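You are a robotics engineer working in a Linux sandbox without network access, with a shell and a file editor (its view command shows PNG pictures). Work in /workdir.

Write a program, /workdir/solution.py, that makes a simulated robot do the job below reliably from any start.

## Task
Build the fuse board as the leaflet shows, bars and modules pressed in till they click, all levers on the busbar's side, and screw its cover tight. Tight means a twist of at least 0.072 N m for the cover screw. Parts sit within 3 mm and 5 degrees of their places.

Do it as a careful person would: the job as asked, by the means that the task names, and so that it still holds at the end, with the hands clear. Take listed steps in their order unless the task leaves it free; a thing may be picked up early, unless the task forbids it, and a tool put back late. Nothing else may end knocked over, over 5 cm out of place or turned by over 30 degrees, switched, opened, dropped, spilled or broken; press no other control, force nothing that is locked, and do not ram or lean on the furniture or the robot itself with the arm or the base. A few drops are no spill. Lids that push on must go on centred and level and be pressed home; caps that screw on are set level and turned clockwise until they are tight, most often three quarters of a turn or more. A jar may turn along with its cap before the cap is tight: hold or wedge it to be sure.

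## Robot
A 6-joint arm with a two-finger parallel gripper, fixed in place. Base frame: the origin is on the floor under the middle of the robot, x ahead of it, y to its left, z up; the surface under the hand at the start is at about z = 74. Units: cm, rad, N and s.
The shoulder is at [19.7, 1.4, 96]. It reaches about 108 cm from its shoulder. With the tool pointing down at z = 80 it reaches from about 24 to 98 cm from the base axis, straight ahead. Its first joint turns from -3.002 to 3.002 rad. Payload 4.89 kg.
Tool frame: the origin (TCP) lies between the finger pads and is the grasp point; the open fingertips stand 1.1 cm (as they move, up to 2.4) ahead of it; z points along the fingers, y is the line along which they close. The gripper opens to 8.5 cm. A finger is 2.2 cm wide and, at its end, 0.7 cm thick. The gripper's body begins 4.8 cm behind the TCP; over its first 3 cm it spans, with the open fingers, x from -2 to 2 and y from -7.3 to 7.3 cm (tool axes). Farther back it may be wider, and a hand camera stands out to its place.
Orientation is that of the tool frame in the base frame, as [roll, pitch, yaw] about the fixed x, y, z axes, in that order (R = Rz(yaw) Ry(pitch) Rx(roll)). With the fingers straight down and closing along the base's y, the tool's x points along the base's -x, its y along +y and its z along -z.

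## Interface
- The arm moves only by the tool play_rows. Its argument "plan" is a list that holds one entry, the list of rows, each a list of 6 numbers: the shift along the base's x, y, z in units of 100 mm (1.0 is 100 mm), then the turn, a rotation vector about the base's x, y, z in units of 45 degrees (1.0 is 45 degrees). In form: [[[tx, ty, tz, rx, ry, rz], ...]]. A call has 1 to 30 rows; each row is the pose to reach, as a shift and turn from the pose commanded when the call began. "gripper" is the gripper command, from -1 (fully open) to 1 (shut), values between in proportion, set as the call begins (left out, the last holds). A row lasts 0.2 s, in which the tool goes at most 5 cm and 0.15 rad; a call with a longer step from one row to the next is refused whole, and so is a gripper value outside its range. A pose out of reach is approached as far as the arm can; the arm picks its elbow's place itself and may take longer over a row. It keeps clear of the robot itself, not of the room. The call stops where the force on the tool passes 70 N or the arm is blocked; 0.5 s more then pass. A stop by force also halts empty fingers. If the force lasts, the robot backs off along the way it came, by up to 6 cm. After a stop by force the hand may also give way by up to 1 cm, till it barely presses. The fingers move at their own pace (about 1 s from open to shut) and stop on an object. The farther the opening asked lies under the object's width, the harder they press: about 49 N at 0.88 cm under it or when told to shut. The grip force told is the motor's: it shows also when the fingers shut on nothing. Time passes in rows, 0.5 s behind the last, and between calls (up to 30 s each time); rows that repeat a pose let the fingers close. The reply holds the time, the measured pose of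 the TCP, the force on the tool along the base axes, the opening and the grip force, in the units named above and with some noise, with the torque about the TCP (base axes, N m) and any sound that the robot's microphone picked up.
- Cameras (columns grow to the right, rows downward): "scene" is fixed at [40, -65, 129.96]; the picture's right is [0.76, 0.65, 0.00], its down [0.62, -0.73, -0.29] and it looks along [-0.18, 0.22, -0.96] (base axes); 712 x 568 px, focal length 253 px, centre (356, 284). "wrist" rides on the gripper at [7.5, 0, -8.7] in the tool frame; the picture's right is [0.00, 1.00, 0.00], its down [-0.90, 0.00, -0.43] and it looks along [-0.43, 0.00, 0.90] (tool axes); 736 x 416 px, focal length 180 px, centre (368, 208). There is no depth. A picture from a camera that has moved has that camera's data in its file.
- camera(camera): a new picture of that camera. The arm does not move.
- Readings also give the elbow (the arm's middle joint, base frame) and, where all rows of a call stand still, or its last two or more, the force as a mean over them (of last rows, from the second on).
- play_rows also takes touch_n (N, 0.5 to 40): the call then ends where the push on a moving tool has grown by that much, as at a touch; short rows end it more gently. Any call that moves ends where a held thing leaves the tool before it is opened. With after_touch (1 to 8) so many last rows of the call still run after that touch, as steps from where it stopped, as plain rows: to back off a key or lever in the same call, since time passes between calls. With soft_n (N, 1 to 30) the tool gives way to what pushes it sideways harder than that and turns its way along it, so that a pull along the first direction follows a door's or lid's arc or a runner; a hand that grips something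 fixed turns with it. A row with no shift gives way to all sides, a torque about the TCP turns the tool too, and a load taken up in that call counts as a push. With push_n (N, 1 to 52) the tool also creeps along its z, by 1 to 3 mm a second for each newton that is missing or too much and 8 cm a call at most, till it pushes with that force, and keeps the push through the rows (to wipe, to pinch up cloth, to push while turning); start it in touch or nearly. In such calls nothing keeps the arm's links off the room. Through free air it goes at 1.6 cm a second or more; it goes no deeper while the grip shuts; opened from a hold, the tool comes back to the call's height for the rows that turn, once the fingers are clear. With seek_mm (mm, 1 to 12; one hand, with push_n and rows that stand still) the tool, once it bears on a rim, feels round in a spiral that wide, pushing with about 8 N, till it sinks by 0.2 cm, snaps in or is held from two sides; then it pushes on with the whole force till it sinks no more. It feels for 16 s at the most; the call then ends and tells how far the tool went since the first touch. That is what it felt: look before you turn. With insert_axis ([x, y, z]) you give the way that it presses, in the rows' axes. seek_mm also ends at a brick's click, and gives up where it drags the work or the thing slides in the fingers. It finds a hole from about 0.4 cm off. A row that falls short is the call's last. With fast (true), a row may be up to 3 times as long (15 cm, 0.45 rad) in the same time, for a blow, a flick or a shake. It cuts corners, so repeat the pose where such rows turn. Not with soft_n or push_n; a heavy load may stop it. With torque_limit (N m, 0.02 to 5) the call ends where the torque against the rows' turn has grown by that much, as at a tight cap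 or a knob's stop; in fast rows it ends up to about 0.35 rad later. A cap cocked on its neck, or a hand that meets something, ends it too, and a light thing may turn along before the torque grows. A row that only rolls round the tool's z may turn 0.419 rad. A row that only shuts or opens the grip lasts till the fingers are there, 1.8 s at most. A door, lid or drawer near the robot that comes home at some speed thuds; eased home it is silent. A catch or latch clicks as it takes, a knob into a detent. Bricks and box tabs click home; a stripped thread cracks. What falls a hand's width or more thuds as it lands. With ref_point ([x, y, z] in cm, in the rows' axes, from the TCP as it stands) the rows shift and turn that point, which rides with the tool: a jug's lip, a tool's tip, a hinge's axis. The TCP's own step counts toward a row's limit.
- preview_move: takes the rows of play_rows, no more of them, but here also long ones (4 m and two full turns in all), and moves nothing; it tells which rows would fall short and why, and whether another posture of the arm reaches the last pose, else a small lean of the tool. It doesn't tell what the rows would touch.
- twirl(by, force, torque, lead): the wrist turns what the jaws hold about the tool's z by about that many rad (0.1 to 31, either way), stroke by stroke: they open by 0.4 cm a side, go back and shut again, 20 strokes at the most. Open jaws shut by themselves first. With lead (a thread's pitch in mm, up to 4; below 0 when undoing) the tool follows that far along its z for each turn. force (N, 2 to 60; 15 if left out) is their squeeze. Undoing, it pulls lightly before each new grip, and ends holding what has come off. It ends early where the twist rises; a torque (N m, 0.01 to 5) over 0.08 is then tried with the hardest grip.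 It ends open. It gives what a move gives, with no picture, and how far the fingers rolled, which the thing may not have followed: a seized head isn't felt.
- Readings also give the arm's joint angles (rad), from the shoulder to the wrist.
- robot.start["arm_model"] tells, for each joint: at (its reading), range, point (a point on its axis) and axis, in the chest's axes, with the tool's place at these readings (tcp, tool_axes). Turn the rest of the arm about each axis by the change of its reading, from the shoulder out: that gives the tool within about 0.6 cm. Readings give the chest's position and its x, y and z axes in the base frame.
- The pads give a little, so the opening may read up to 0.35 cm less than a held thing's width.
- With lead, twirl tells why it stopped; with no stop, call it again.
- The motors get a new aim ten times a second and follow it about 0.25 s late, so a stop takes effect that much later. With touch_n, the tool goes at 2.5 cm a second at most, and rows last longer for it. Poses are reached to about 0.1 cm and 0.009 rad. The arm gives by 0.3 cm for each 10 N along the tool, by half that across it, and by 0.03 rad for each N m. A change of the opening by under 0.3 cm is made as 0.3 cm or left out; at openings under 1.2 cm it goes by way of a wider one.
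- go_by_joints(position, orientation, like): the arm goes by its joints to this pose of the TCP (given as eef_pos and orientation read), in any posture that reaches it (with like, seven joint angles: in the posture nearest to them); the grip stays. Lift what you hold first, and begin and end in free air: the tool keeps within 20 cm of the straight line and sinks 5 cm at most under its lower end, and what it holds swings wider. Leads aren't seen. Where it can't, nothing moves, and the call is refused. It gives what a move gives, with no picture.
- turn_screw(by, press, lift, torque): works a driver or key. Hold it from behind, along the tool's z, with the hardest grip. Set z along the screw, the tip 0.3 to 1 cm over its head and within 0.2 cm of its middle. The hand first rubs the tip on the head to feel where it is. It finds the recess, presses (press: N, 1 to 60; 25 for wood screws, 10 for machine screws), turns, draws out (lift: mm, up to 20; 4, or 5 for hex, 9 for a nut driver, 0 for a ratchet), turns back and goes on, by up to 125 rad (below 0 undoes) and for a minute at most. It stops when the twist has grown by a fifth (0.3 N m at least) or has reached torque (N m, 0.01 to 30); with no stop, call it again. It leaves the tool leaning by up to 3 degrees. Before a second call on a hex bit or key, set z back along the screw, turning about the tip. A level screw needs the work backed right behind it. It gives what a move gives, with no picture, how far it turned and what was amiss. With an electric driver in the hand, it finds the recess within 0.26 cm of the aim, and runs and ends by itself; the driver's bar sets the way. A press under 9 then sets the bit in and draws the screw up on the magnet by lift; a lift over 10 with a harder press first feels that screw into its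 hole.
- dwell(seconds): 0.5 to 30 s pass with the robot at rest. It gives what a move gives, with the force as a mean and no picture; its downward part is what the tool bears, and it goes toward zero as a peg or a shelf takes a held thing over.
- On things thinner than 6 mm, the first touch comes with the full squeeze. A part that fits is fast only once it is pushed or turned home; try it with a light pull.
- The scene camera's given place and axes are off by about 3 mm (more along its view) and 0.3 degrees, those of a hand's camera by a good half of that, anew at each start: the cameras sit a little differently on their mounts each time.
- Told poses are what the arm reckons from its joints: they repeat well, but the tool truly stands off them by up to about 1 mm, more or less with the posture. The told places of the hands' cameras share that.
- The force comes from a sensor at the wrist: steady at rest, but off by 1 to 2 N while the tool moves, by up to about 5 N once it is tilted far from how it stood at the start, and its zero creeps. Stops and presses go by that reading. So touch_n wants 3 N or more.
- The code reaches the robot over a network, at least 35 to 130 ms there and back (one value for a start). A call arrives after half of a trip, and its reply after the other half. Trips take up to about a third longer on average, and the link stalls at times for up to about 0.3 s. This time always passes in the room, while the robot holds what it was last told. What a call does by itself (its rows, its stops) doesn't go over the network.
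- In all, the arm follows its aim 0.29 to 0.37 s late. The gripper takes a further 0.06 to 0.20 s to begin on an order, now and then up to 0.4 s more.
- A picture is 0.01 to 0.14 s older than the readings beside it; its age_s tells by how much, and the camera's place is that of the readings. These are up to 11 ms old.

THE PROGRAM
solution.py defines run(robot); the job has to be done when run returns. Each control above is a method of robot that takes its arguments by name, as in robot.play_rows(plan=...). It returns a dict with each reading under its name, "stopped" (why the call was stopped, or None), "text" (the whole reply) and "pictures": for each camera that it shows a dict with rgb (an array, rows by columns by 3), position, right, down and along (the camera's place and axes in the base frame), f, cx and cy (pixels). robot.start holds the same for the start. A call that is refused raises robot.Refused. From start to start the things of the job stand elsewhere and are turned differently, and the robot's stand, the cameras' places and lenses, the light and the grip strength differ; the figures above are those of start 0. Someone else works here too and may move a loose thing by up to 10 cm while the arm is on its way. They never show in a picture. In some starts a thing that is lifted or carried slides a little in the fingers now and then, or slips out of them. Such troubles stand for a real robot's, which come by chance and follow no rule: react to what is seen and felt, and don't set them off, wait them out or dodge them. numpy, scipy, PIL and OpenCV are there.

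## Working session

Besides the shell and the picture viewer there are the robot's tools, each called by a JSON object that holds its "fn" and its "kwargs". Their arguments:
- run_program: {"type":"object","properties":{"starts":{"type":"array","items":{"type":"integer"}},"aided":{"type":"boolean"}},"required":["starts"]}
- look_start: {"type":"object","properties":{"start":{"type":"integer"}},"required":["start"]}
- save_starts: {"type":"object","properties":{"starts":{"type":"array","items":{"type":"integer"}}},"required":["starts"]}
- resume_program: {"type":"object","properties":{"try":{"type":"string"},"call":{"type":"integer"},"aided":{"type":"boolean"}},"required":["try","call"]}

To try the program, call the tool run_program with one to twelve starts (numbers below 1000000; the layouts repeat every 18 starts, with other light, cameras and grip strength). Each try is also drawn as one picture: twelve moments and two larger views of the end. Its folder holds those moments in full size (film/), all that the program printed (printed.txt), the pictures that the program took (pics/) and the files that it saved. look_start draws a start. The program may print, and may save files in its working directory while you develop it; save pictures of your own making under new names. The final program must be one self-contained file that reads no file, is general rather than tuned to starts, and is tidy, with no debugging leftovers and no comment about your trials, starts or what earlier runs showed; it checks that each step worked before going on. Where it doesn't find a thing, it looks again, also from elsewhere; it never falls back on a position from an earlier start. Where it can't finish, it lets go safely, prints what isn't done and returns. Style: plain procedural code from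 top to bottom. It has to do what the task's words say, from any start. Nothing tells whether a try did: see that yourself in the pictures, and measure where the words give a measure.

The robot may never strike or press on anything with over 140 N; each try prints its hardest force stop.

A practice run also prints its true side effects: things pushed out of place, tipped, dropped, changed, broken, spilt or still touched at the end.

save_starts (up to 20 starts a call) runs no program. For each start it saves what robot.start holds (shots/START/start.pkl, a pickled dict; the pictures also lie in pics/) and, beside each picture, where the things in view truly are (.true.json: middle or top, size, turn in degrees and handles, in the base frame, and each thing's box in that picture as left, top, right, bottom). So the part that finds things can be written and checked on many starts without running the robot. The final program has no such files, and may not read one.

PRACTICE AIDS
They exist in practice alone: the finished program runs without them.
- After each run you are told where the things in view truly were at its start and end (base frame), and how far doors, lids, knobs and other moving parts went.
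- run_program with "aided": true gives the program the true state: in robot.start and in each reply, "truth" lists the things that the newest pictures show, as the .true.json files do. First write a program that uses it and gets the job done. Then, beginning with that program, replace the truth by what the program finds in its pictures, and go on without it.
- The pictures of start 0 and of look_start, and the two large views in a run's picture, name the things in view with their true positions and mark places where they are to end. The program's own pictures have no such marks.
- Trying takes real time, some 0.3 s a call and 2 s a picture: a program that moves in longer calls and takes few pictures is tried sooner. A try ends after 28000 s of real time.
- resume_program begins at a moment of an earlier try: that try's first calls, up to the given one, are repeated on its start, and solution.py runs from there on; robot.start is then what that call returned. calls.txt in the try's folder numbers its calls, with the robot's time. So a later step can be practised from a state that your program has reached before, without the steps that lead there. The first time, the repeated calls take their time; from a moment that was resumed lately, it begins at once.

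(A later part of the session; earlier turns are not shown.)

```bash
cd /workdir && cat src/c_parts.py src/e_world.py
```

```text
# ---------------------------------------------------------------- the parts

WOOD, ORANGE, RED, YELLOW, GREEN, BLUE, PALE, DARK, STEEL, BRASS, HOLE, PLAIN, NOT_WOOD, WARMTH, UNSEEN = range(15)


def block(colour, x, y, z):
    """A coloured box. Each extent is a half size or a pair of bounds."""
    return colour, np.transpose([(-s, s) if np.isscalar(s) else sorted(s) for s in (x, y, z)])


def decal(colour, x, y, z):
    return block(colour, x, y, (z - 0.04, z + 0.002))


def around(middle, half):
    return middle - half, middle + half


def mirrored(axis, *blocks):
    return list(blocks) + [(colour, np.sort(bounds * (1 - 2 * AXES[axis]), 0)) for colour, bounds in blocks]


def edges_of(colours, bounds, spacing):
    """Points along the edges that show, and the direction of the edge at each."""
    points, ways = [], []
    for low, high in bounds:
        for a, b, c in ((0, 1, 2), (1, 2, 0), (2, 0, 1)):
            if high[a] - low[a] < 0.25:
                continue
            count = max(1, int((high[a] - low[a]) / spacing))
            along = low[a] + (np.arange(count) + 0.5) / count * (high[a] - low[a])
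            for u in (low[b], high[b]):
                for v in (low[c], high[c]):
                    on = along[:, None] * AXES[a] + u * AXES[b] + v * AXES[c]
                    probes = on[:, None, None] + 0.03 * np.array([[i * AXES[b] + j * AXES[c]] for i in (-1, 1) for j in (-1, 1)])
                    inside = ((probes > bounds[:, 0]) & (probes < bounds[:, 1])).all(3)
                    paint = np.where(inside.any(2), colours[::-1][inside[:, :, ::-1].argmax(2)], -1)
                    filled, ordered = (paint >= 0).sum(1), np.sort(paint, 1)
                    shows = (filled % 2 == 1) | ((filled == 2) & (ordered[:, 2] != ordered[:, 3]))
                    points.append(on[shows])
                    ways.append(np.tile(AXES[a], (shows.sum(), 1)))
    return np.vstack(points), np.vstack(ways)


def kind_of(name, blocks, rests, grain=0.25):
    """A kind of thing: how it looks, the room that it takes, and the ways in which it can rest on the bench."""
    colours, bounds = np.array([b[0] for b in blocks]), np.array([b[1] for b in blocks])
    boxes, shown = solids(bounds), colours != UNSEEN
    bulk = boxes[boxes[:, 3:6].min(1) > 0.05]
    middle = (bounds.min((0, 1)) + bounds.max((0, 1))) / 2
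    rests = [shift(*-apply(T, middle)[:2], T[2, 3] or -lowest(moved(T, bulk))) @ pose(T[:3, :3]) for T in rests]
    points, ways = edges_of(colours[shown], bounds[shown], 1.2 * grain)
    return Record(name=name, blocks=blocks, boxes=boxes[shown], colours=colours[shown], bulk=bulk, points=points, ways=ways,
                           middle=middle, radius=np.linalg.norm(bounds.max((0, 1)) - middle), rests=rests, grain=grain, grasps=[])


def module(name, half, colour):
    return kind_of(name, [block(PALE, half, 4.09, (0.48, 4.68)), block(PALE, half, 2.22, (4.68, 7.0)),
                          *mirrored(1, block(PALE, half, (1.82, 4.09), (0, 0.48))),
                          block(colour, half - 0.21, (-1.5, -0.42), (7.0, 7.75)), decal(colour, half - 0.1, (0.2, 0.9), 7.0)],
                   [UPRIGHT, spin(1, 90), spin(1, -90)])


def bar(name, colour):
    """From above, the body shows too little beside the brass for its colour to be seen."""
    heads = [decal(PLAIN, around(0.885 * (k - 3.5), 0.26), 0.26, 2.44) for k in range(8)]
    return kind_of(name, [block(colour, 4.0, 0.6, (0, 1.5)), decal(BRASS, 4.0, 0.6, 1.5), block(BRASS, 3.7, 0.45, (1.5, 2.4)), *heads],
                   [UPRIGHT, spin(0, 90)])


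def trough(colour, x, y, half):
    return ([block(colour, around(x, half + 0.22), around(y + s * 0.8, 0.11), (1.6, 3.7)) for s in (-1, 1)]
            + [block(colour, around(x + s * (half + 0.11), 0.11), around(y, 0.69), (1.6, 3.7)) for s in (-1, 1)]
            + [block(colour, around(x, half), around(y, 0.69), (1.6, 3.25))])


UPRIGHT = np.eye(4)
MARKS = [(GREEN, -7.2, 0.7), (GREEN, -5.4, 0.7), (BLUE, -3.6, 0.7), (BLUE, -1.8, 0.7),
         (ORANGE, 0, 0.7), (ORANGE, 1.8, 0.7), (YELLOW, 4.5, 1.6), (RED, 8.1, 1.6)]
CASE = kind_of("case", [
    block(WOOD, 15, 11.2, (0, 1.3)), block(PALE, 13, 10, (1.3, 1.6)), block(PALE, 13, (-10, -9.73), (1.6, 7.4)),
    block(PALE, 13, (9.73, 10), (1.6, 4.4)), block(PALE, 4.2, (9.73, 10), (4.4, 7.4)), block(PALE, 10, 1.7, (1.6, 3.04)),
    *mirrored(0, block(PALE, (12.73, 13), 9.73, (1.6, 7.4)), block(PALE, (7.8, 13), (9.73, 10), (4.4, 7.4)),
              block(PALE, (10, 10.57), 1.9, (1.6, 4.55)), block(UNSEEN, around(11.7, 0.5), 0.5, (1.6, 7.4))),
    *trough(GREEN, -5.6, 6.6, 4.1), *trough(BLUE, 5.6, 6.6, 4.1), *trough(PALE, -1.8, -6.6, 7.59),
    *[decal(colour, around(x, half), 1.2, 3.04) for colour, x, half in MARKS]], [UPRIGHT], 0.5)
COVER = kind_of("cover", [
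    *mirrored(1, block(PALE, 13.42, (2.42, 10.4), (0.8, 1.1)), block(PALE, 10, (2.43, 3.31), (1.1, 2.6)),
              block(PALE, 13.42, (10.15, 10.4), (0, 0.8))),
    *mirrored(0, block(PALE, (10.09, 13.42), 2.42, (0.8, 1.1)), block(PALE, (13.17, 13.42), 10.15, (0, 0.8))),
    decal(YELLOW, 10.05, (-9.32, -6.81), 1.1)], [UPRIGHT], 0.5)
BUSBAR = kind_of("busbar", [
    block(DARK, 7.5, 0.6, (0, 1.6)), block(ORANGE, 7.2, 0.25, (1.6, 1.9)), block(UNSEEN, 7.5, 0.6, (1.6, 2.6)),
    *[block(ORANGE, around(1.8 * k - 6.3, 0.27), 0.25, (1.9, 2.6)) for k in range(8)]], [UPRIGHT, spin(0, 90), spin(1, 90)])
ENTRY = kind_of("cable entry", [*mirrored(1, block(DARK, 2.3, (0.22, 0.69), (0, 3.4))), block(DARK, 1.71, 0.22, (0.4, 3.4))],
                [UPRIGHT, spin(0, 90)])
BLANK = kind_of("blanking module", [block(PALE, 0.88, 2.22, (0.48, 6.95)), *mirrored(1, block(PLAIN, 0.88, (1.82, 2.22), (0, 0.48)))],
                [UPRIGHT, spin(1, 90)])
EARTH_BAR, NEUTRAL_BAR = bar("earth bar", GREEN), bar("neutral bar", BLUE)
MAIN_SWITCH, LEAKAGE_SWITCH = module("main switch", 1.78, RED), module("earth leakage switch", 1.78, YELLOW)
ORANGE_BREAKER, BLUE_BREAKER, GREEN_BREAKER = (module(name + " lever breaker", 0.88, colour)
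                                               for name, colour in (("orange", ORANGE), ("blue", BLUE), ("green", GREEN)))
SCREW = kind_of("screw", [block(STEEL, 0.02, 0.4, 0.155), block(STEEL, 0.02, 0.2, (-1.355, -0.155)),
                          block(UNSEEN, 0.4, 0.4, 0.155), block(UNSEEN, 0.2, 0.2, (-1.355, -0.155))],
                [shift(z=0.42) @ spin(1, 80.5)], 0.15)
DRIVER = kind_of("screwdriver", [
    block(STEEL, 0.02, 0.25, (0, 10.2)), block(YELLOW, 0.02, 1.3, (10.2, 12.7)), block(DARK, 0.02, 1.55, (12.7, 19.2)),
    block(YELLOW, 0.02, 1.4, (19.2, 20.7)), block(UNSEEN, 0.25, 0.25, (0, 10.2)), block(UNSEEN, 1.6, 1.6, (10.2, 20.7))],
    [shift(z=0.535) @ spin(1, 86.9)], 0.32)
SCREW_STAND = kind_of("screw stand", [block(WOOD, 3.7, 1.7, (0, 1.2)), *mirrored(0, decal(HOLE, around(2, 0.25), 0.25, 1.2))], [UPRIGHT])
LEAFLET = kind_of("leaflet", [block(PALE, 21, (0, 33), (-0.4, 0))], [spin(0, 60)], 1.0)


# ---------------------------------------------------------------- finding things

STOCK = [(CASE, 1), (LEAFLET, 1), (COVER, 1), (DRIVER, 1), (MAIN_SWITCH, 1), (LEAKAGE_SWITCH, 1), (EARTH_BAR, 1), (NEUTRAL_BAR, 1),
         (GREEN_BREAKER, 2), (BLUE_BREAKER, 2), (ORANGE_BREAKER, 2), (BUSBAR, 1), (BLANK, 1), (ENTRY, 2), (SCREW_STAND, 1), (SCREW, 2)]


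def obstacles(*but):
    """The room that the things on the bench take, but for those named."""
    return np.vstack([NO_BOXES] + [moved(t.pose, t.kind.bulk) for t in world.things if t not in (arm.held, *but)])


def free_level():
    """The height over which there is nothing but the leaflet."""
    boxes = obstacles(*[t for t in world.things if t.kind is LEAFLET])
    return max([world.bench + world.headroom, *(boxes[:, 2] + extent(boxes)[:, 2] + 1.5)])


def middle_of(thing):
    return apply(thing.pose, thing.kind.middle)


def look(camera="wrist"):
    world.view = view_of(camera, arm.robot.camera(camera=camera)["pictures"][camera])
    return world.view


def vantage(place, away, lean, side, roll):
    """The tool pose whose camera is so far from the place, leaning from over it to a side counted from the robot's."""
    return (pose(place=place) @ spin(2, heading(arm.base - place) + side) @ spin(1, lean) @ spin(2, roll - side)
            @ tool_down((0, 0, 0), 0) @ shift(*(-CAMERA - (0, 0, away))))


def look_from(choices):
    """A view from the first of these tool poses that is free; None if there is none."""
    boxes, outline = obstacles(), grasping_outline()
    for T in choices:
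        high = hover(T)
        if reachable(T) and reachable(high) and gap(np.vstack([moved(T, outline), moved(high, outline), arm_outline(T)]), boxes) > 1.5:
            travel(T)
            return look()
    return None


def look_at(place, away, rolls=(0, 60, -60, 120, -120)):
    """A view of a place from as straight above as may be; after a trouble, from a little aside."""
    side, least = (world.dice.uniform(-90, 90), 9) if world.whim else (0, 0)
    return look_from(vantage(place, away + more, lean, side * (lean == least), roll)
                     for lean in (least, 12, 24, 36) for more in (0, 5) for roll in rolls)


def bench_outline(views):
    """An outline round the stretches of bright wood within reach."""
    low, cells = arm.base[:2] - (25, 115), (140, 230)
    x, y = np.meshgrid(np.arange(cells[0]) + low[0], np.arange(cells[1]) + low[1])
    warmth = plan_view(views, WARMTH, np.r_[low, world.bench], cells, 1.0) * (np.hypot(x - arm.base[0], y - arm.base[1]) < 112)
    wood = cv2.morphologyEx(np.uint8(warmth > 0.62 * np.percentile(warmth, 96)), cv2.MORPH_OPEN, np.ones((3, 3)))
    labels = cv2.connectedComponents(wood, connectivity=4)[1]
    sizes = np.bincount(labels.ravel(), wood.ravel())
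    bench = sizes[labels] >= 0.15 * sizes.max()
    return cv2.convexHull(np.float32(np.c_[x[bench], y[bench]]))[:, 0]


def sweep(radius, away=34, outline=None):
    """Looks down on the bench from places along an arc about the robot. Without an outline, finds the bench's as it goes."""
    places = [np.r_[arm.base[:2] + radius * spin(2, a)[:2, 0], world.bench] for a in np.arange(-90, 90, np.degrees(away * 0.62 / radius))]
    while True:
        world.outline = bench_outline(world.views) if outline is None else outline
        open_places = [p for p in places if cv2.pointPolygonTest(world.outline, tuple(p[:2]), True) > -6]
        if not open_places:
            return
        place = min(open_places, key=lambda p: np.linalg.norm(p - arm.at[:3, 3]))
        places = [p for p in places if p is not place]
        world.views += filter(None, [look_at(place, away)])


def find(kind, views, low, high, others, count=1):
    """Up to so many poses at which the views show a thing of this kind, each with its score, the best first."""
    rated, found = [], []
    for rest in kind.rests:
        for T in search(kind, rest, views, low, high, 4 + 3 * count, others):
            sharpest = sorted(views, key=lambda v: -sample(v.weight, project(v, apply(T, [kind.middle])))[0, 0])[:4]
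            T, share = register(kind, T, sharpest, others, 2.5 * kind.grain)
            if upright_bar(kind, T) and share > 0.25:
                T, share = fit(kind, best_along(kind, T, sharpest[0], others), sharpest, others, reaches=[1.5])
            rated.append((share * likeness(kind, T, views, others), T))
    for score, T in sorted(rated, key=lambda r: -r[0]):
        if len(found) < count and score > 0.05 and gap(moved(T, kind.bulk), others) > -0.3:
            found.append((score, T))
            others = np.vstack([others, moved(T, kind.bulk)])
    return found


def take_stock(stock):
    """Adds the things of these kinds that the survey's views show."""
    for kind, count in stock:
        for score, T in find(kind, world.views, world.outline.min(0) - 3, world.outline.max(0) + 3, obstacles(), count):
            world.things.append(Record(kind=kind, pose=T, score=score))


def calibrate(case):
    """Finds how the hand's camera sits on its mount, and the bench's height, from views of the case all round."""
    place = middle_of(case)
    views = [look_from(vantage(place, 24 + more, lean, side, roll + turn) for more in (0, 6) for turn in (0, 25, -25))
             for lean, side, roll in ((0, 0, 0), (30, 0, 80), (28, -90, 140), (28, 90, -80), (15, 0, -140))]
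    views = [view for view in views if view]
    found = find(CASE, views, place[:2] - 14, place[:2] + 14, NO_BOXES) if len(views) > 1 else []
    if not found:
        raise Trouble("the case was not seen well enough")
    T, reaches = align(CASE, found[0][1], views, NO_BOXES, 0.5), (4, 3, 2, 1.5, 1.5, 1.5)
    T, _ = fit(CASE, T, views, freedom=np.eye(6)[[0, 1, 2, 5]], reaches=reaches, mount=True)
    if abs(T[2, 3] - world.bench) > 0.3:
        world.bench = T[2, 3]
    T[2, 3] = world.bench
    case.pose, _ = fit(CASE, T, views, reaches=reaches[2:], mount=True)


def survey():
    """Looks the bench over, and lists what is on it."""
    for radius in (56, 42, 68):
        sweep(radius)
        world.things = []
        take_stock(STOCK[:2])
        if len(world.things) == 2:
            break
    else:
        raise Trouble("the case and the leaflet were not found")
    world.case = world.things[0]
    calibrate(world.case)
    sweep(82)
    world.things = [world.case]
    take_stock(STOCK[1:])
    world.headroom = 12.0
    for thing in world.things:
        doubtful = thing.kind is SCREW or thing.kind.grasps and thing.score < 0.25
        if doubtful and not confirm(thing, thing.pose) and not seek(thing, world.views):
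            forget(thing)


def refit(thing, view, slack=0.5):
    """Corrects a thing's pose from one view. Returns whether the view bore it out. Long, thin things keep their place lengthwise."""
    if thing.kind is SCREW:
        return sample(view.shades[STEEL], project(view, apply(thing.pose, np.outer([-1.1, -0.8, -0.5, -0.2, 0], UP)))).mean() > 100
    T, share = register(thing.kind, thing.pose, [view], np.vstack([obstacles(thing), moved(arm.at, arm.load)]), slack)
    if share > 0.36:
        lengthwise = (upright_bar(thing.kind, T), False, thing.kind is DRIVER)
        thing.pose = T @ shift(*(inverse(T) @ thing.pose)[:3, 3] * lengthwise)
    return share > 0.36


def confirm(thing, T, least=0.2):
    """Looks closely at where a thing is thought to be. Returns whether it is there."""
    kind, place = thing.kind, apply(T, thing.kind.middle)
    view = look_at(place, 15 + kind.radius)
    if view and kind is SCREW:
        T = screw_in(view, place, obstacles(thing))
    else:
        found = find(kind, [view], place[:2] - 3, place[:2] + 3, obstacles(thing)) if view else []
        T = found[0][1] if found and found[0][0] > least else None
    if T is not None:
        thing.pose = T
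    return T is not None


def seek(thing, views, place=np.zeros(3), around_it=300):
    """Looks closely at the likeliest spots that the views show for a thing, till it is found."""
    low, high = np.maximum(place[:2] - around_it, world.outline.min(0) - 3), np.minimum(place[:2] + around_it, world.outline.max(0) + 3)
    return (low < high - 2).all() and any(confirm(thing, T) for _, T in find(thing.kind, views, low, high, obstacles(thing), 4))


def seek_nearby(thing):
    place = np.r_[middle_of(thing)[:2], world.bench]
    views = [look_at(place, 32, rolls) for rolls in ((-70, -30, 0), (70, 30, 0))]
    return seek(thing, [view for view in views if view], place, 16)


def seek_everywhere(thing):
    for away, radii in ((34, (56, 82)), (24, (48, 62, 76, 90))):
        world.views = [look("scene")]
        for radius in radii:
            sweep(radius, away, world.outline)
        if seek(thing, world.views):
            return True
    return False


def locate(thing):
    """Makes sure of a thing's pose by a close look. If it isn't there, looks around it, then all over the bench."""
    if not (confirm(thing, thing.pose, 0.13) or seek_nearby(thing) or seek_everywhere(thing)):
        raise Trouble(f"the {thing.kind.name} was not found")


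def forget(thing):
    world.things = [t for t in world.things if t is not thing]


def check_around(place):
    """Finds anew each thing near a place that the last view shows to have left its spot. Returns whether all were in their spots."""
    gone = []
    for thing in world.things:
        kind, others = thing.kind, obstacles(thing)
        if kind.grasps and kind is not SCREW and thing is not arm.held and np.linalg.norm(middle_of(thing) - place) < 18 + kind.radius:
            if in_sight(world.view, apply(thing.pose, kind.points), others).mean() > 0.75:
                gone += [thing] * bool(fit(kind, thing.pose, [world.view], others)[1] < 0.22)
    for thing in gone:
        if not (seek_nearby(thing) or seek_everywhere(thing)):
            forget(thing)
    return not gone


def thing_of(kind):
    """The nearest loose thing of a kind. If none is known, looks for one all over the bench."""
    known = [thing for thing in world.things if thing.kind is kind]
    if known:
        return min(known, key=lambda thing: np.linalg.norm(middle_of(thing) - arm.base))
    thing = Record(kind=kind, pose=world.case.pose)
    if not seek_everywhere(thing):
        raise Trouble(f"the {kind.name} was not found")
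    world.things.append(thing)
    return thing
```

```bash
cd /workdir && cat src/f_plan.py src/g_moves.py src/h_fit.py
```

```text
# ---------------------------------------------------------------- choosing grasps and places

TRANSFER_COST = 3.0
DRIVER_LEAN = 31


def add_grasp(kind, T, width, cost, final, lean, grope=False):
    """Lists a tool pose in the thing's frame as a grasp, with the rests in which it keeps the hand off the bench."""
    opening = min(width + 1.6, FULL_OPENING)
    if gap(moved(T, hand(opening)), kind.bulk) < 0.05:
        return
    rests = [-(rest @ T)[2, 2] > np.cos(np.radians(lean + 0.5))
             and all(lowest(moved(rest @ T, hand(w)[:2])) > 0 and lowest(moved(rest @ T, hand(w)[2:])) > 0.25 for w in (width, opening))
             and lowest(moved(rest @ T, hand(width)[2:7])) > 0.8 for rest in kind.rests]
    if any(rests):
        kind.grasps.append(Record(pose=T, width=width, cost=cost, final=final, rests=rests, grope=grope))


def add_grasps(kind, axis, width, centre, angles=range(0, 360, 15), floor=None, cost=0.0, final=False, lean=66):
    """Grasps that close along one of the thing's axes on the centre, coming from the angles given about that axis.
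    The fingertips stop short of the bench in each rest, and of the floor, a height on the thing."""
    for angle in angles:
        back = spin(axis, angle)[:3, 1 if axis == 2 else 2]
        limits = [(rest[2, :3], 0.15 - rest[2, 3]) for rest in kind.rests if rest[2, :3] @ back > 0.3] + [(UP, floor)] * bool(floor)
        for y in (AXES[axis], -AXES[axis]):
            x, tip = np.cross(back, y), centre - 0.9 * back
            for up, level in limits:
                tip = tip + up * max(0, level + PAD * abs(x @ up) - tip @ up)
            T = pose(np.column_stack([x, y, -back]), tip + back * fingertip(width))
            add_grasp(kind, T, width, cost + final * abs(angle) / 15, final, lean)


def list_grasps():
    """All the ways in which each kind of thing may be held. The final ones are those that can fit it."""
    for kind in (MAIN_SWITCH, LEAKAGE_SWITCH, ORANGE_BREAKER, BLUE_BREAKER, GREEN_BREAKER, BLANK):
        width = 2 * kind.bulk[0, 3]
        for aside in (0,) if width > 2 else (-0.5, 0.5) if kind is BLANK else (-0.5,):
            add_grasps(kind, 1, 4.44, (aside, 0, 5.9), [0], 5.0, final=True)
        add_grasps(kind, 1, 4.44, (0, 0, 4.0 if kind is BLANK else 5.6), floor=None if kind is BLANK else 4.85)
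        add_grasps(kind, 0, width, (0, 0, 4.5))
        for end in (-3.5, 3.5) * (kind is not BLANK):
            add_grasps(kind, 2, 4.68, (0, end + np.sign(end) * 0.3, 2.34), cost=1.0)
    add_grasps(BLANK, 2, 6.47, (0, 0, 3.715), cost=1.0)
    for kind in (EARTH_BAR, NEUTRAL_BAR):
        add_grasps(kind, 1, 0.9, (0, 0, 2.45), [0], 1.55, final=True)
        add_grasps(kind, 0, 8.0, (0, 0, 0.9), cost=0.5)
        add_grasps(kind, 1, 1.2, (0, 0, 0.9))
        for along in (-2.5, 0, 2.5):
            add_grasps(kind, 2, 2.4, (along, 0, 1.2), cost=0.2 * abs(along))
    add_grasps(BUSBAR, 1, 1.2, (0, 0, 1.6), [0], 0.75, final=True, lean=90)
    for along in (-5.4, 0, 5.4):
        add_grasps(BUSBAR, 1, 1.2, (along, 0, 0.9), cost=0.2 * abs(along))
        add_grasps(BUSBAR, 2, 2.6, (along, 0, 1.3), cost=0.2 * abs(along))
    add_grasps(ENTRY, 1, 1.38, (0, 0, 2.5), [0], 1.6, final=True)
    add_grasps(ENTRY, 1, 1.38, (0, 0, 1.9))
    add_grasps(ENTRY, 0, 4.6, (0, 0, 1.7))
    add_grasps(COVER, 1, 6.62, (0, 0, 2.0), range(-45, 46, 15), 1.3, final=True)
    add_grasps(DRIVER, 1, 3.26, (0, 0, 15.0), range(-135, -44, 15))
    add_grasps(DRIVER, 1, 3.26, (0, 0, 16.7), [-DRIVER_LEAN], final=True)
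    lying = SCREW.rests[0]
    for lean, turn in [(58, 180), (52, 180), (64, 180)] + [(lean, turn) for lean in (0, 30, -30, 45) for turn in (0, 180)]:
        corner = shift(lying[0, 3] + 0.05 * (lean > 50), 0, 0.04) @ spin(2, turn) @ spin(1, -lean) @ spin(0, 180)
        T = inverse(lying) @ corner @ shift(PAD * np.sign(lean), 0, -fingertip(0.8))
        add_grasp(SCREW, T, 0.8, abs(lean - 58) / 12 * (lean > 50), lean > 50, 66, grope=True)


def spots_for(thing, shun):
    """The roomiest free places on the bench, away from a point to shun if there is one, and a cost for each."""
    low, size = arm.base[:2] - (20, 100), (120, 200)
    x, y = np.meshgrid(np.arange(size[0]) + low[0], np.arange(size[1]) + low[1])
    room = distance_transform_edt(footprints(corners_of(obstacles(thing)), low, size, 1.0) == 0)
    inside, radius = distance_transform_edt(footprints([world.outline], low, size, 1.0)), np.hypot(x - arm.base[0], y - arm.base[1])
    cost = 0.15 * np.maximum(12 - room, 0) + 0.15 * np.maximum(12 - inside, 0) + 0.03 * abs(radius - 66)
    cost[(room < 2.5) | (inside < 5) | (radius > 90)] = np.inf
    if shun is not None:
        cost[np.hypot(x - shun[0], y - shun[1]) < 18] = np.inf
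    spots = []
    while len(spots) < 24 and np.isfinite(cost.min()):
        best = np.unravel_index(cost.argmin(), cost.shape)
        spots.append((shift(x[best], y[best], world.bench), cost[best]))
        cost[np.hypot(x - x[best], y - y[best]) < 5.5] = np.inf
    return spots


def rest_of(thing):
    return int(np.argmax([rest[2, :3] @ thing.pose[2, :3] for rest in thing.kind.rests]))


def room_for_hand(T, width, others):
    """The clearance of the hand and arm at T, and the opening that the fingers have room for."""
    links = np.vstack([arm_outline(T), arm_outline(above(T, hand(width), world.bench + world.headroom))])
    room = min(gap(moved(T, hand(width)), others), gap(links, others) - 1, lowest(links) - world.bench - 1)
    for opening in np.minimum(width + np.array([1.6, 0.9, 0.6 if width < 1 else 0.9]), FULL_OPENING):
        opened = gap(moved(T, hand(opening)), others)
        if opened > 0.5:
            break
    return min(room, opened), opening


def room_for_thing(kind, T, others):
    boxes = moved(T, kind.bulk)
    return min(gap(boxes, others), *[cv2.pointPolygonTest(world.outline, tuple(p), True) - 1 for p in boxes[:, :2]])


def plan(thing, goals=(), fitting=False, shun=None, without=None):
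    """The first transfer of the cheapest way to bring a thing to one of the goals, setting it down and taking it anew as needed.
    Without goals, any free place away from the point to shun will do. Gives None if there is no way."""
    kind, others = thing.kind, obstacles(thing, without)
    usable, final = np.array([g.rests for g in kind.grasps]).T, np.array([g.final for g in kind.grasps])
    rows = [(thing.pose, usable[rest_of(thing)], 0.0)] + [(T, final if fitting else usable[0], 0.0) for T in goals]
    rows += [(spot @ spin(2, yaw) @ rest, usable[k], price) for spot, price in spots_for(thing, shun)
             for k, rest in enumerate(kind.rests) for yaw in range(0, 360, 15) if goals or k == rest_of(thing)]
    places, allowed, prices = map(np.array, zip(*rows))
    tools = places[:, None] @ np.array([g.pose for g in kind.grasps])
    lifted = tools.copy()
    lifted[..., 2, 3] += np.maximum(world.bench + world.headroom + 1 - places[:, 2:3, 3], 4)
    cost = strain(tools) + prices[:, None] / 2 + [g.cost for g in kind.grasps] + world.whim * world.dice.random(allowed.shape)
    cost[~(allowed & reachable(tools) & reachable(lifted))] = np.inf
    ends, openings = np.arange(1, 1 + len(goals) if goals else len(places)), {}
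    while True:
        to_go = np.full(len(places), np.inf)
        to_go[ends] = 0
        for _ in range(4):
            holding = (cost + to_go[:, None]).min(0)
            to_go = np.minimum(to_go, (cost + holding).min(1) + TRANSFER_COST)
        if np.isinf(to_go[0]):
            return None
        path, place = [], 0
        while to_go[place] > 0:
            grasp = (cost[place] + holding).argmin()
            path += [(place, grasp), (place := (cost[:, grasp] + to_go).argmin(), grasp)]
        unchecked = [pair for pair in path if pair not in openings]
        if not unchecked:
            return Record(grasp=kind.grasps[path[0][1]], opening=openings[path[0]], place=places[path[1][0]],
                                   release=openings[path[1]], last=len(path) == 2)
        for place, grasp in unchecked:
            room, openings[place, grasp] = room_for_hand(tools[place, grasp], kind.grasps[grasp].width, others)
            if fitting and place in ends:
                cost[place, grasp] += np.inf if room < 0.1 else 0
            else:
                cost[place, grasp] += np.inf if room < 0.3 else 1.2 * max(0, 1.5 - room)
            if place > len(goals) and room_for_thing(kind, places[place], others) < 1.5:
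                cost[place] = np.inf


# ---------------------------------------------------------------- picking up and setting down

def hold(thing, grip):
    """Notes what the hand holds, if anything, and its pose in the tool frame."""
    arm.held, arm.grip, arm.load = thing, grip, moved(grip, thing.kind.bulk) if thing else NO_BOXES


def height_over(T):
    return arm.at[2, 3] - T[2, 3]


def pick(thing, grasp, opening):
    """Takes a thing off the bench, after a last look at it."""
    set_opening(FULL_OPENING)
    travel(hover(thing.pose @ grasp.pose))
    expected = thing.pose
    if not refit(thing, look()) or distance(expected, thing.pose) > 0.6:
        raise Trouble(f"the {thing.kind.name} is no longer where it was seen")
    T = thing.pose @ grasp.pose
    set_opening(opening)
    settle(raised(T, height_over(T)))
    if not feel(raised(T, 1.8)):
        settle(raised(T, 1.8))
        if not feel(raised(T, 0.4 * grasp.grope), 4, 0.2) and grasp.grope and feel(raised(T, -0.4), 3, 0.05):
            glide(raised(arm.aim, 0.06))
    if abs(height_over(T)) > 0.35:
        raise Trouble(f"the fingers did not get down beside the {thing.kind.name}")
    x, _, z = np.zeros(3) if grasp.grope else apply(inverse(arm.at), T[:3, 3])
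    set_opening(0, 3)
    if not -0.45 < arm.opening - grasp.width < 0.2:
        set_opening(opening, 2)
        raise Trouble(f"the fingers missed the {thing.kind.name}")
    hold(thing, shift(x, 0, z) @ inverse(grasp.pose))
    arm.width, arm.back = arm.opening, Record(place=thing.pose, release=opening)
    glide(raised(arm.aim, 2), 0.5)
    check_hold()


def still_held():
    return arm.held is not None and arm.opening > 0.5 * arm.width


def check_hold():
    if not still_held():
        raise Trouble(f"the {arm.held.kind.name} slipped out of the fingers")


def check_grip(view):
    """Corrects the pose of the held thing in the fingers. A slide is taken for true only if it suits the view much better."""
    check_hold()
    kind, twists = arm.held.kind, np.kron(np.eye(2), arm.at[:3, :3].T)
    if kind in (SCREW, DRIVER):
        return
    T, share = fit(kind, arm.at @ arm.grip, [view], freedom=twists[:2])
    slid, better = fit(kind, align(kind, T, [view], NO_BOXES, 1.0, twists[::2]), [view], freedom=twists[[0, 1, 2, 4]])
    if max(share, better - 0.1) > 0.4:
        hold(arm.held, inverse(arm.at) @ (slid if better > share + 0.2 else T))


def let_go(opening):
    """Takes the load off the fingers, opens them and lifts the hand clear."""
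    play([arm.aim] * 2)
    set_opening(opening, 3)
    arm.held.pose = arm.at @ arm.grip
    hold(None, None)
    glide(raised(arm.aim, 2), 0.5)
    glide(hover(arm.aim))


def put(place, opening, anyway=False):
    """Sets the held thing down on the bench."""
    thing = arm.held
    travel(hover(place @ inverse(arm.grip)))
    check_grip(look())
    T = place @ inverse(arm.grip)
    settle(raised(T, height_over(T)))
    touched = feel(raised(T, 0.8)) or feel(raised(T, -0.6), 3, 0.08)
    check_hold()
    if not anyway and not (touched and height_over(T) < 0.8):
        raise Trouble(f"the {thing.kind.name} did not come down on the bench")
    glide(raised(arm.aim, 0.05))
    let_go(opening)
    thing.pose = shift(*(thing.pose - place)[:2, 3]) @ place


def recover():
    """Gets the hand empty and clear after a trouble."""
    if still_held():
        try:
            glide(hover(arm.aim), 1.0)
            put(arm.back.place, arm.back.release, anyway=True)
        except Trouble as trouble:
            print(trouble)
    if still_held():
        feel(raised(arm.at, -30))
        let_go(arm.opening + 1.6)
    lost = arm.held
    if lost:
        lost.pose = shift(*(apply(arm.at @ arm.grip, lost.kind.middle) - middle_of(lost))[:2]) @ lost.pose
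        hold(None, None)
    glide(hover(arm.aim), 1.0)
    if lost and not (seek_nearby(lost) or seek_everywhere(lost)):
        forget(lost)


def make_room(thing, goals, fitting):
    """Moves a loose part out of a thing's way: one that alone blocks it, else the nearest."""
    place = middle_of(thing)
    parts = [t for t in world.things if t is not thing and t.kind.grasps and t.kind is not DRIVER]
    parts = sorted(parts, key=lambda t: np.linalg.norm(middle_of(t) - place))[:6]
    for part in sorted(parts, key=lambda t: not plan(thing, goals, fitting, without=t)):
        locate(part)
        transfer = plan(part, shun=place)
        if transfer:
            pick(part, transfer.grasp, transfer.opening)
            put(transfer.place, transfer.release)
            locate(part)
            return
    raise Trouble(f"there is no way to take the {thing.kind.name}")


def fetch(thing, goals, fitting):
    """Takes a thing up with a grasp that brings it to one of the goals, turning it over on the way as needed."""
    for _ in range(7):
        locate(thing)
        check_around(middle_of(thing))
        transfer = plan(thing, goals, fitting)
        if not transfer:
            make_room(thing, goals, fitting)
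            continue
        pick(thing, transfer.grasp, transfer.opening)
        if transfer.last:
            return transfer
        put(transfer.place, transfer.release)
    raise Trouble(f"the {thing.kind.name} could not be turned the right way")


# ---------------------------------------------------------------- fitting the parts

def step_of(kind, place, turns, rim, clicks=True, beside=0.0):
    """A part's place in the case, the turns about it that are as good, and how much higher the part rests when it misses its seat.
    Down to the height beside, it keeps a little off its neighbour."""
    return Record(kind=kind, site=shift(*place), turns=turns, rim=rim, clicks=clicks, beside=beside)


EITHER_WAY = (0, 180)
COVER_TOP, SCREW_X = 7.7, 11.7
STEPS = [step_of(BUSBAR, (-1.8, -6.6, 3.25), EITHER_WAY, 0.45),
         step_of(NEUTRAL_BAR, (5.6, 6.6, 3.25), EITHER_WAY, 0.45),
         step_of(EARTH_BAR, (-5.6, 6.6, 3.25), EITHER_WAY, 0.45),
         *[step_of(ENTRY, (x, 9.865, 4.0), EITHER_WAY, 2.8, clicks=False) for x in (6, -6)],
         *[step_of(kind, (x, 0, 2.5), [0], 0.54, beside=1.2) for kind, x in (
             (MAIN_SWITCH, 8.12), (LEAKAGE_SWITCH, 4.53), (ORANGE_BREAKER, 1.85), (ORANGE_BREAKER, 0.05), (BLUE_BREAKER, -1.75),
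             (BLUE_BREAKER, -3.55), (GREEN_BREAKER, -5.35), (GREEN_BREAKER, -7.15))],
         step_of(BLANK, (-9.0, 0, 2.5), EITHER_WAY, 0.54, beside=2.6),
         step_of(COVER, (0, 0, 6.6), [0], 0.6, clicks=False),
         *[step_of(SCREW, (x, 0, COVER_TOP + 1.0), range(0, 360, 15), 0.6, clicks=False) for x in (SCREW_X, -SCREW_X)]]
TAPS = sorted(((0.13 * (i + j % 2 / 2), 0.11 * j) for i in range(-4, 4) for j in range(-3, 4)), key=lambda o: np.hypot(*o))[:31]


def along_case(T, x, y=0.0):
    return shift(*world.case.pose[:3, :2] @ (x, y)) @ T


def tap(T, newtons):
    """Takes the held thing over the tool pose T and lowers it till it touches. Gives the height reached."""
    settle(raised(T, arm.aim[2, 3] - T[2, 3]))
    feel(raised(T, -0.6), newtons, 0.1)
    check_hold()
    return height_over(T)


def is_fast(lift):
    """Lifts the held thing. Returns whether something holds it back."""
    fast = feel(raised(arm.aim, lift), 5, 0.1)
    if fast:
        glide(raised(arm.aim, -0.1))
    return fast


def press(most):
    """Pushes down step by step, till it clicks or the force is reached, then eases off. Returns whether it clicked."""
    play([arm.aim] * 3)
    arm.heard, start, force = "", arm.at, arm.force[2]
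    while arm.force[2] - force < most and height_over(start) > -0.8 and "snap" not in arm.heard:
        if not play([raised(arm.aim, -0.2)] * 3):
            break
    glide(raised(arm.aim, max(0, height_over(arm.aim) - 0.05)), 0.3)
    return "snap" in arm.heard


def click_in(step, T):
    """Feels for the rim beside the seat, then for a spot where the part sinks under the rim, and presses it there."""
    newtons, start = 9 if step.beside else 4, arm.aim
    for x in (0, -0.1, 0.1, -0.2, 0.2):
        rim = tap(along_case(T, x, 0.5), newtons)
        if rim < step.rim + 0.7:
            break
        glide(raised(arm.aim, start[2, 3] - arm.aim[2, 3]), 0.5)
    else:
        return False
    for dx, y in dict.fromkeys((dx * (not step.beside), y) for dx, y in TAPS):
        glide(raised(arm.aim, max(rim, step.rim) + 0.35 - height_over(T)), 0.5)
        height = tap(along_case(T, x + dx, y), newtons)
        if height < rim - 0.18 and (press(52) or is_fast(0.4)):
            return True
        rim = max(rim, height) if height < step.rim + 0.3 else rim
    return False


def slide_in(step, T):
    """Feels for a spot where the part sinks into its place, and makes sure that it is all the way down."""
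    for x, y in TAPS:
        if tap(along_case(T, x, y), 4) < step.rim and step.kind is not SCREW:
            press(15)
        if height_over(T) < (0.08 if step.kind is SCREW else 0.35):
            return True
        glide(raised(arm.aim, max(0.3, step.rim - height_over(T))), 0.5)
    return False


def seat(step, T):
    """Lowers the held part towards the tool pose T and brings it home."""
    start = along_case(T, -0.25 * bool(step.beside))
    settle(raised(start, height_over(T)))
    if feel(raised(start, max(step.beside, step.rim + 1.0))):
        glide(raised(arm.aim, 0.4))
    if not (click_in if step.clicks else slide_in)(step, T):
        raise Trouble(f"the {step.kind.name} did not go into its place")


def install(step):
    """Brings a part to its place in the case and presses it home."""
    case, thing = world.case, thing_of(step.kind)
    if world.whim:
        locate(case)
    transfer = fetch(thing, [case.pose @ step.site @ spin(2, turn) for turn in step.turns], True)
    site = inverse(case.pose) @ transfer.place
    travel(hover(transfer.place @ inverse(arm.grip)))
    view = look()
    check_grip(view)
    if not refit(case, view):
        raise Trouble("the case is no longer where it was seen")
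    seat(step, case.pose @ site @ inverse(arm.grip))
    let_go(transfer.release)
    forget(thing)
    blocks = [(colour, bounds + step.site[:3, 3]) for colour, bounds in step.kind.blocks if step.kind is not SCREW]
    case.kind = kind_of("case", case.kind.blocks + blocks, [UPRIGHT], CASE.grain)
```

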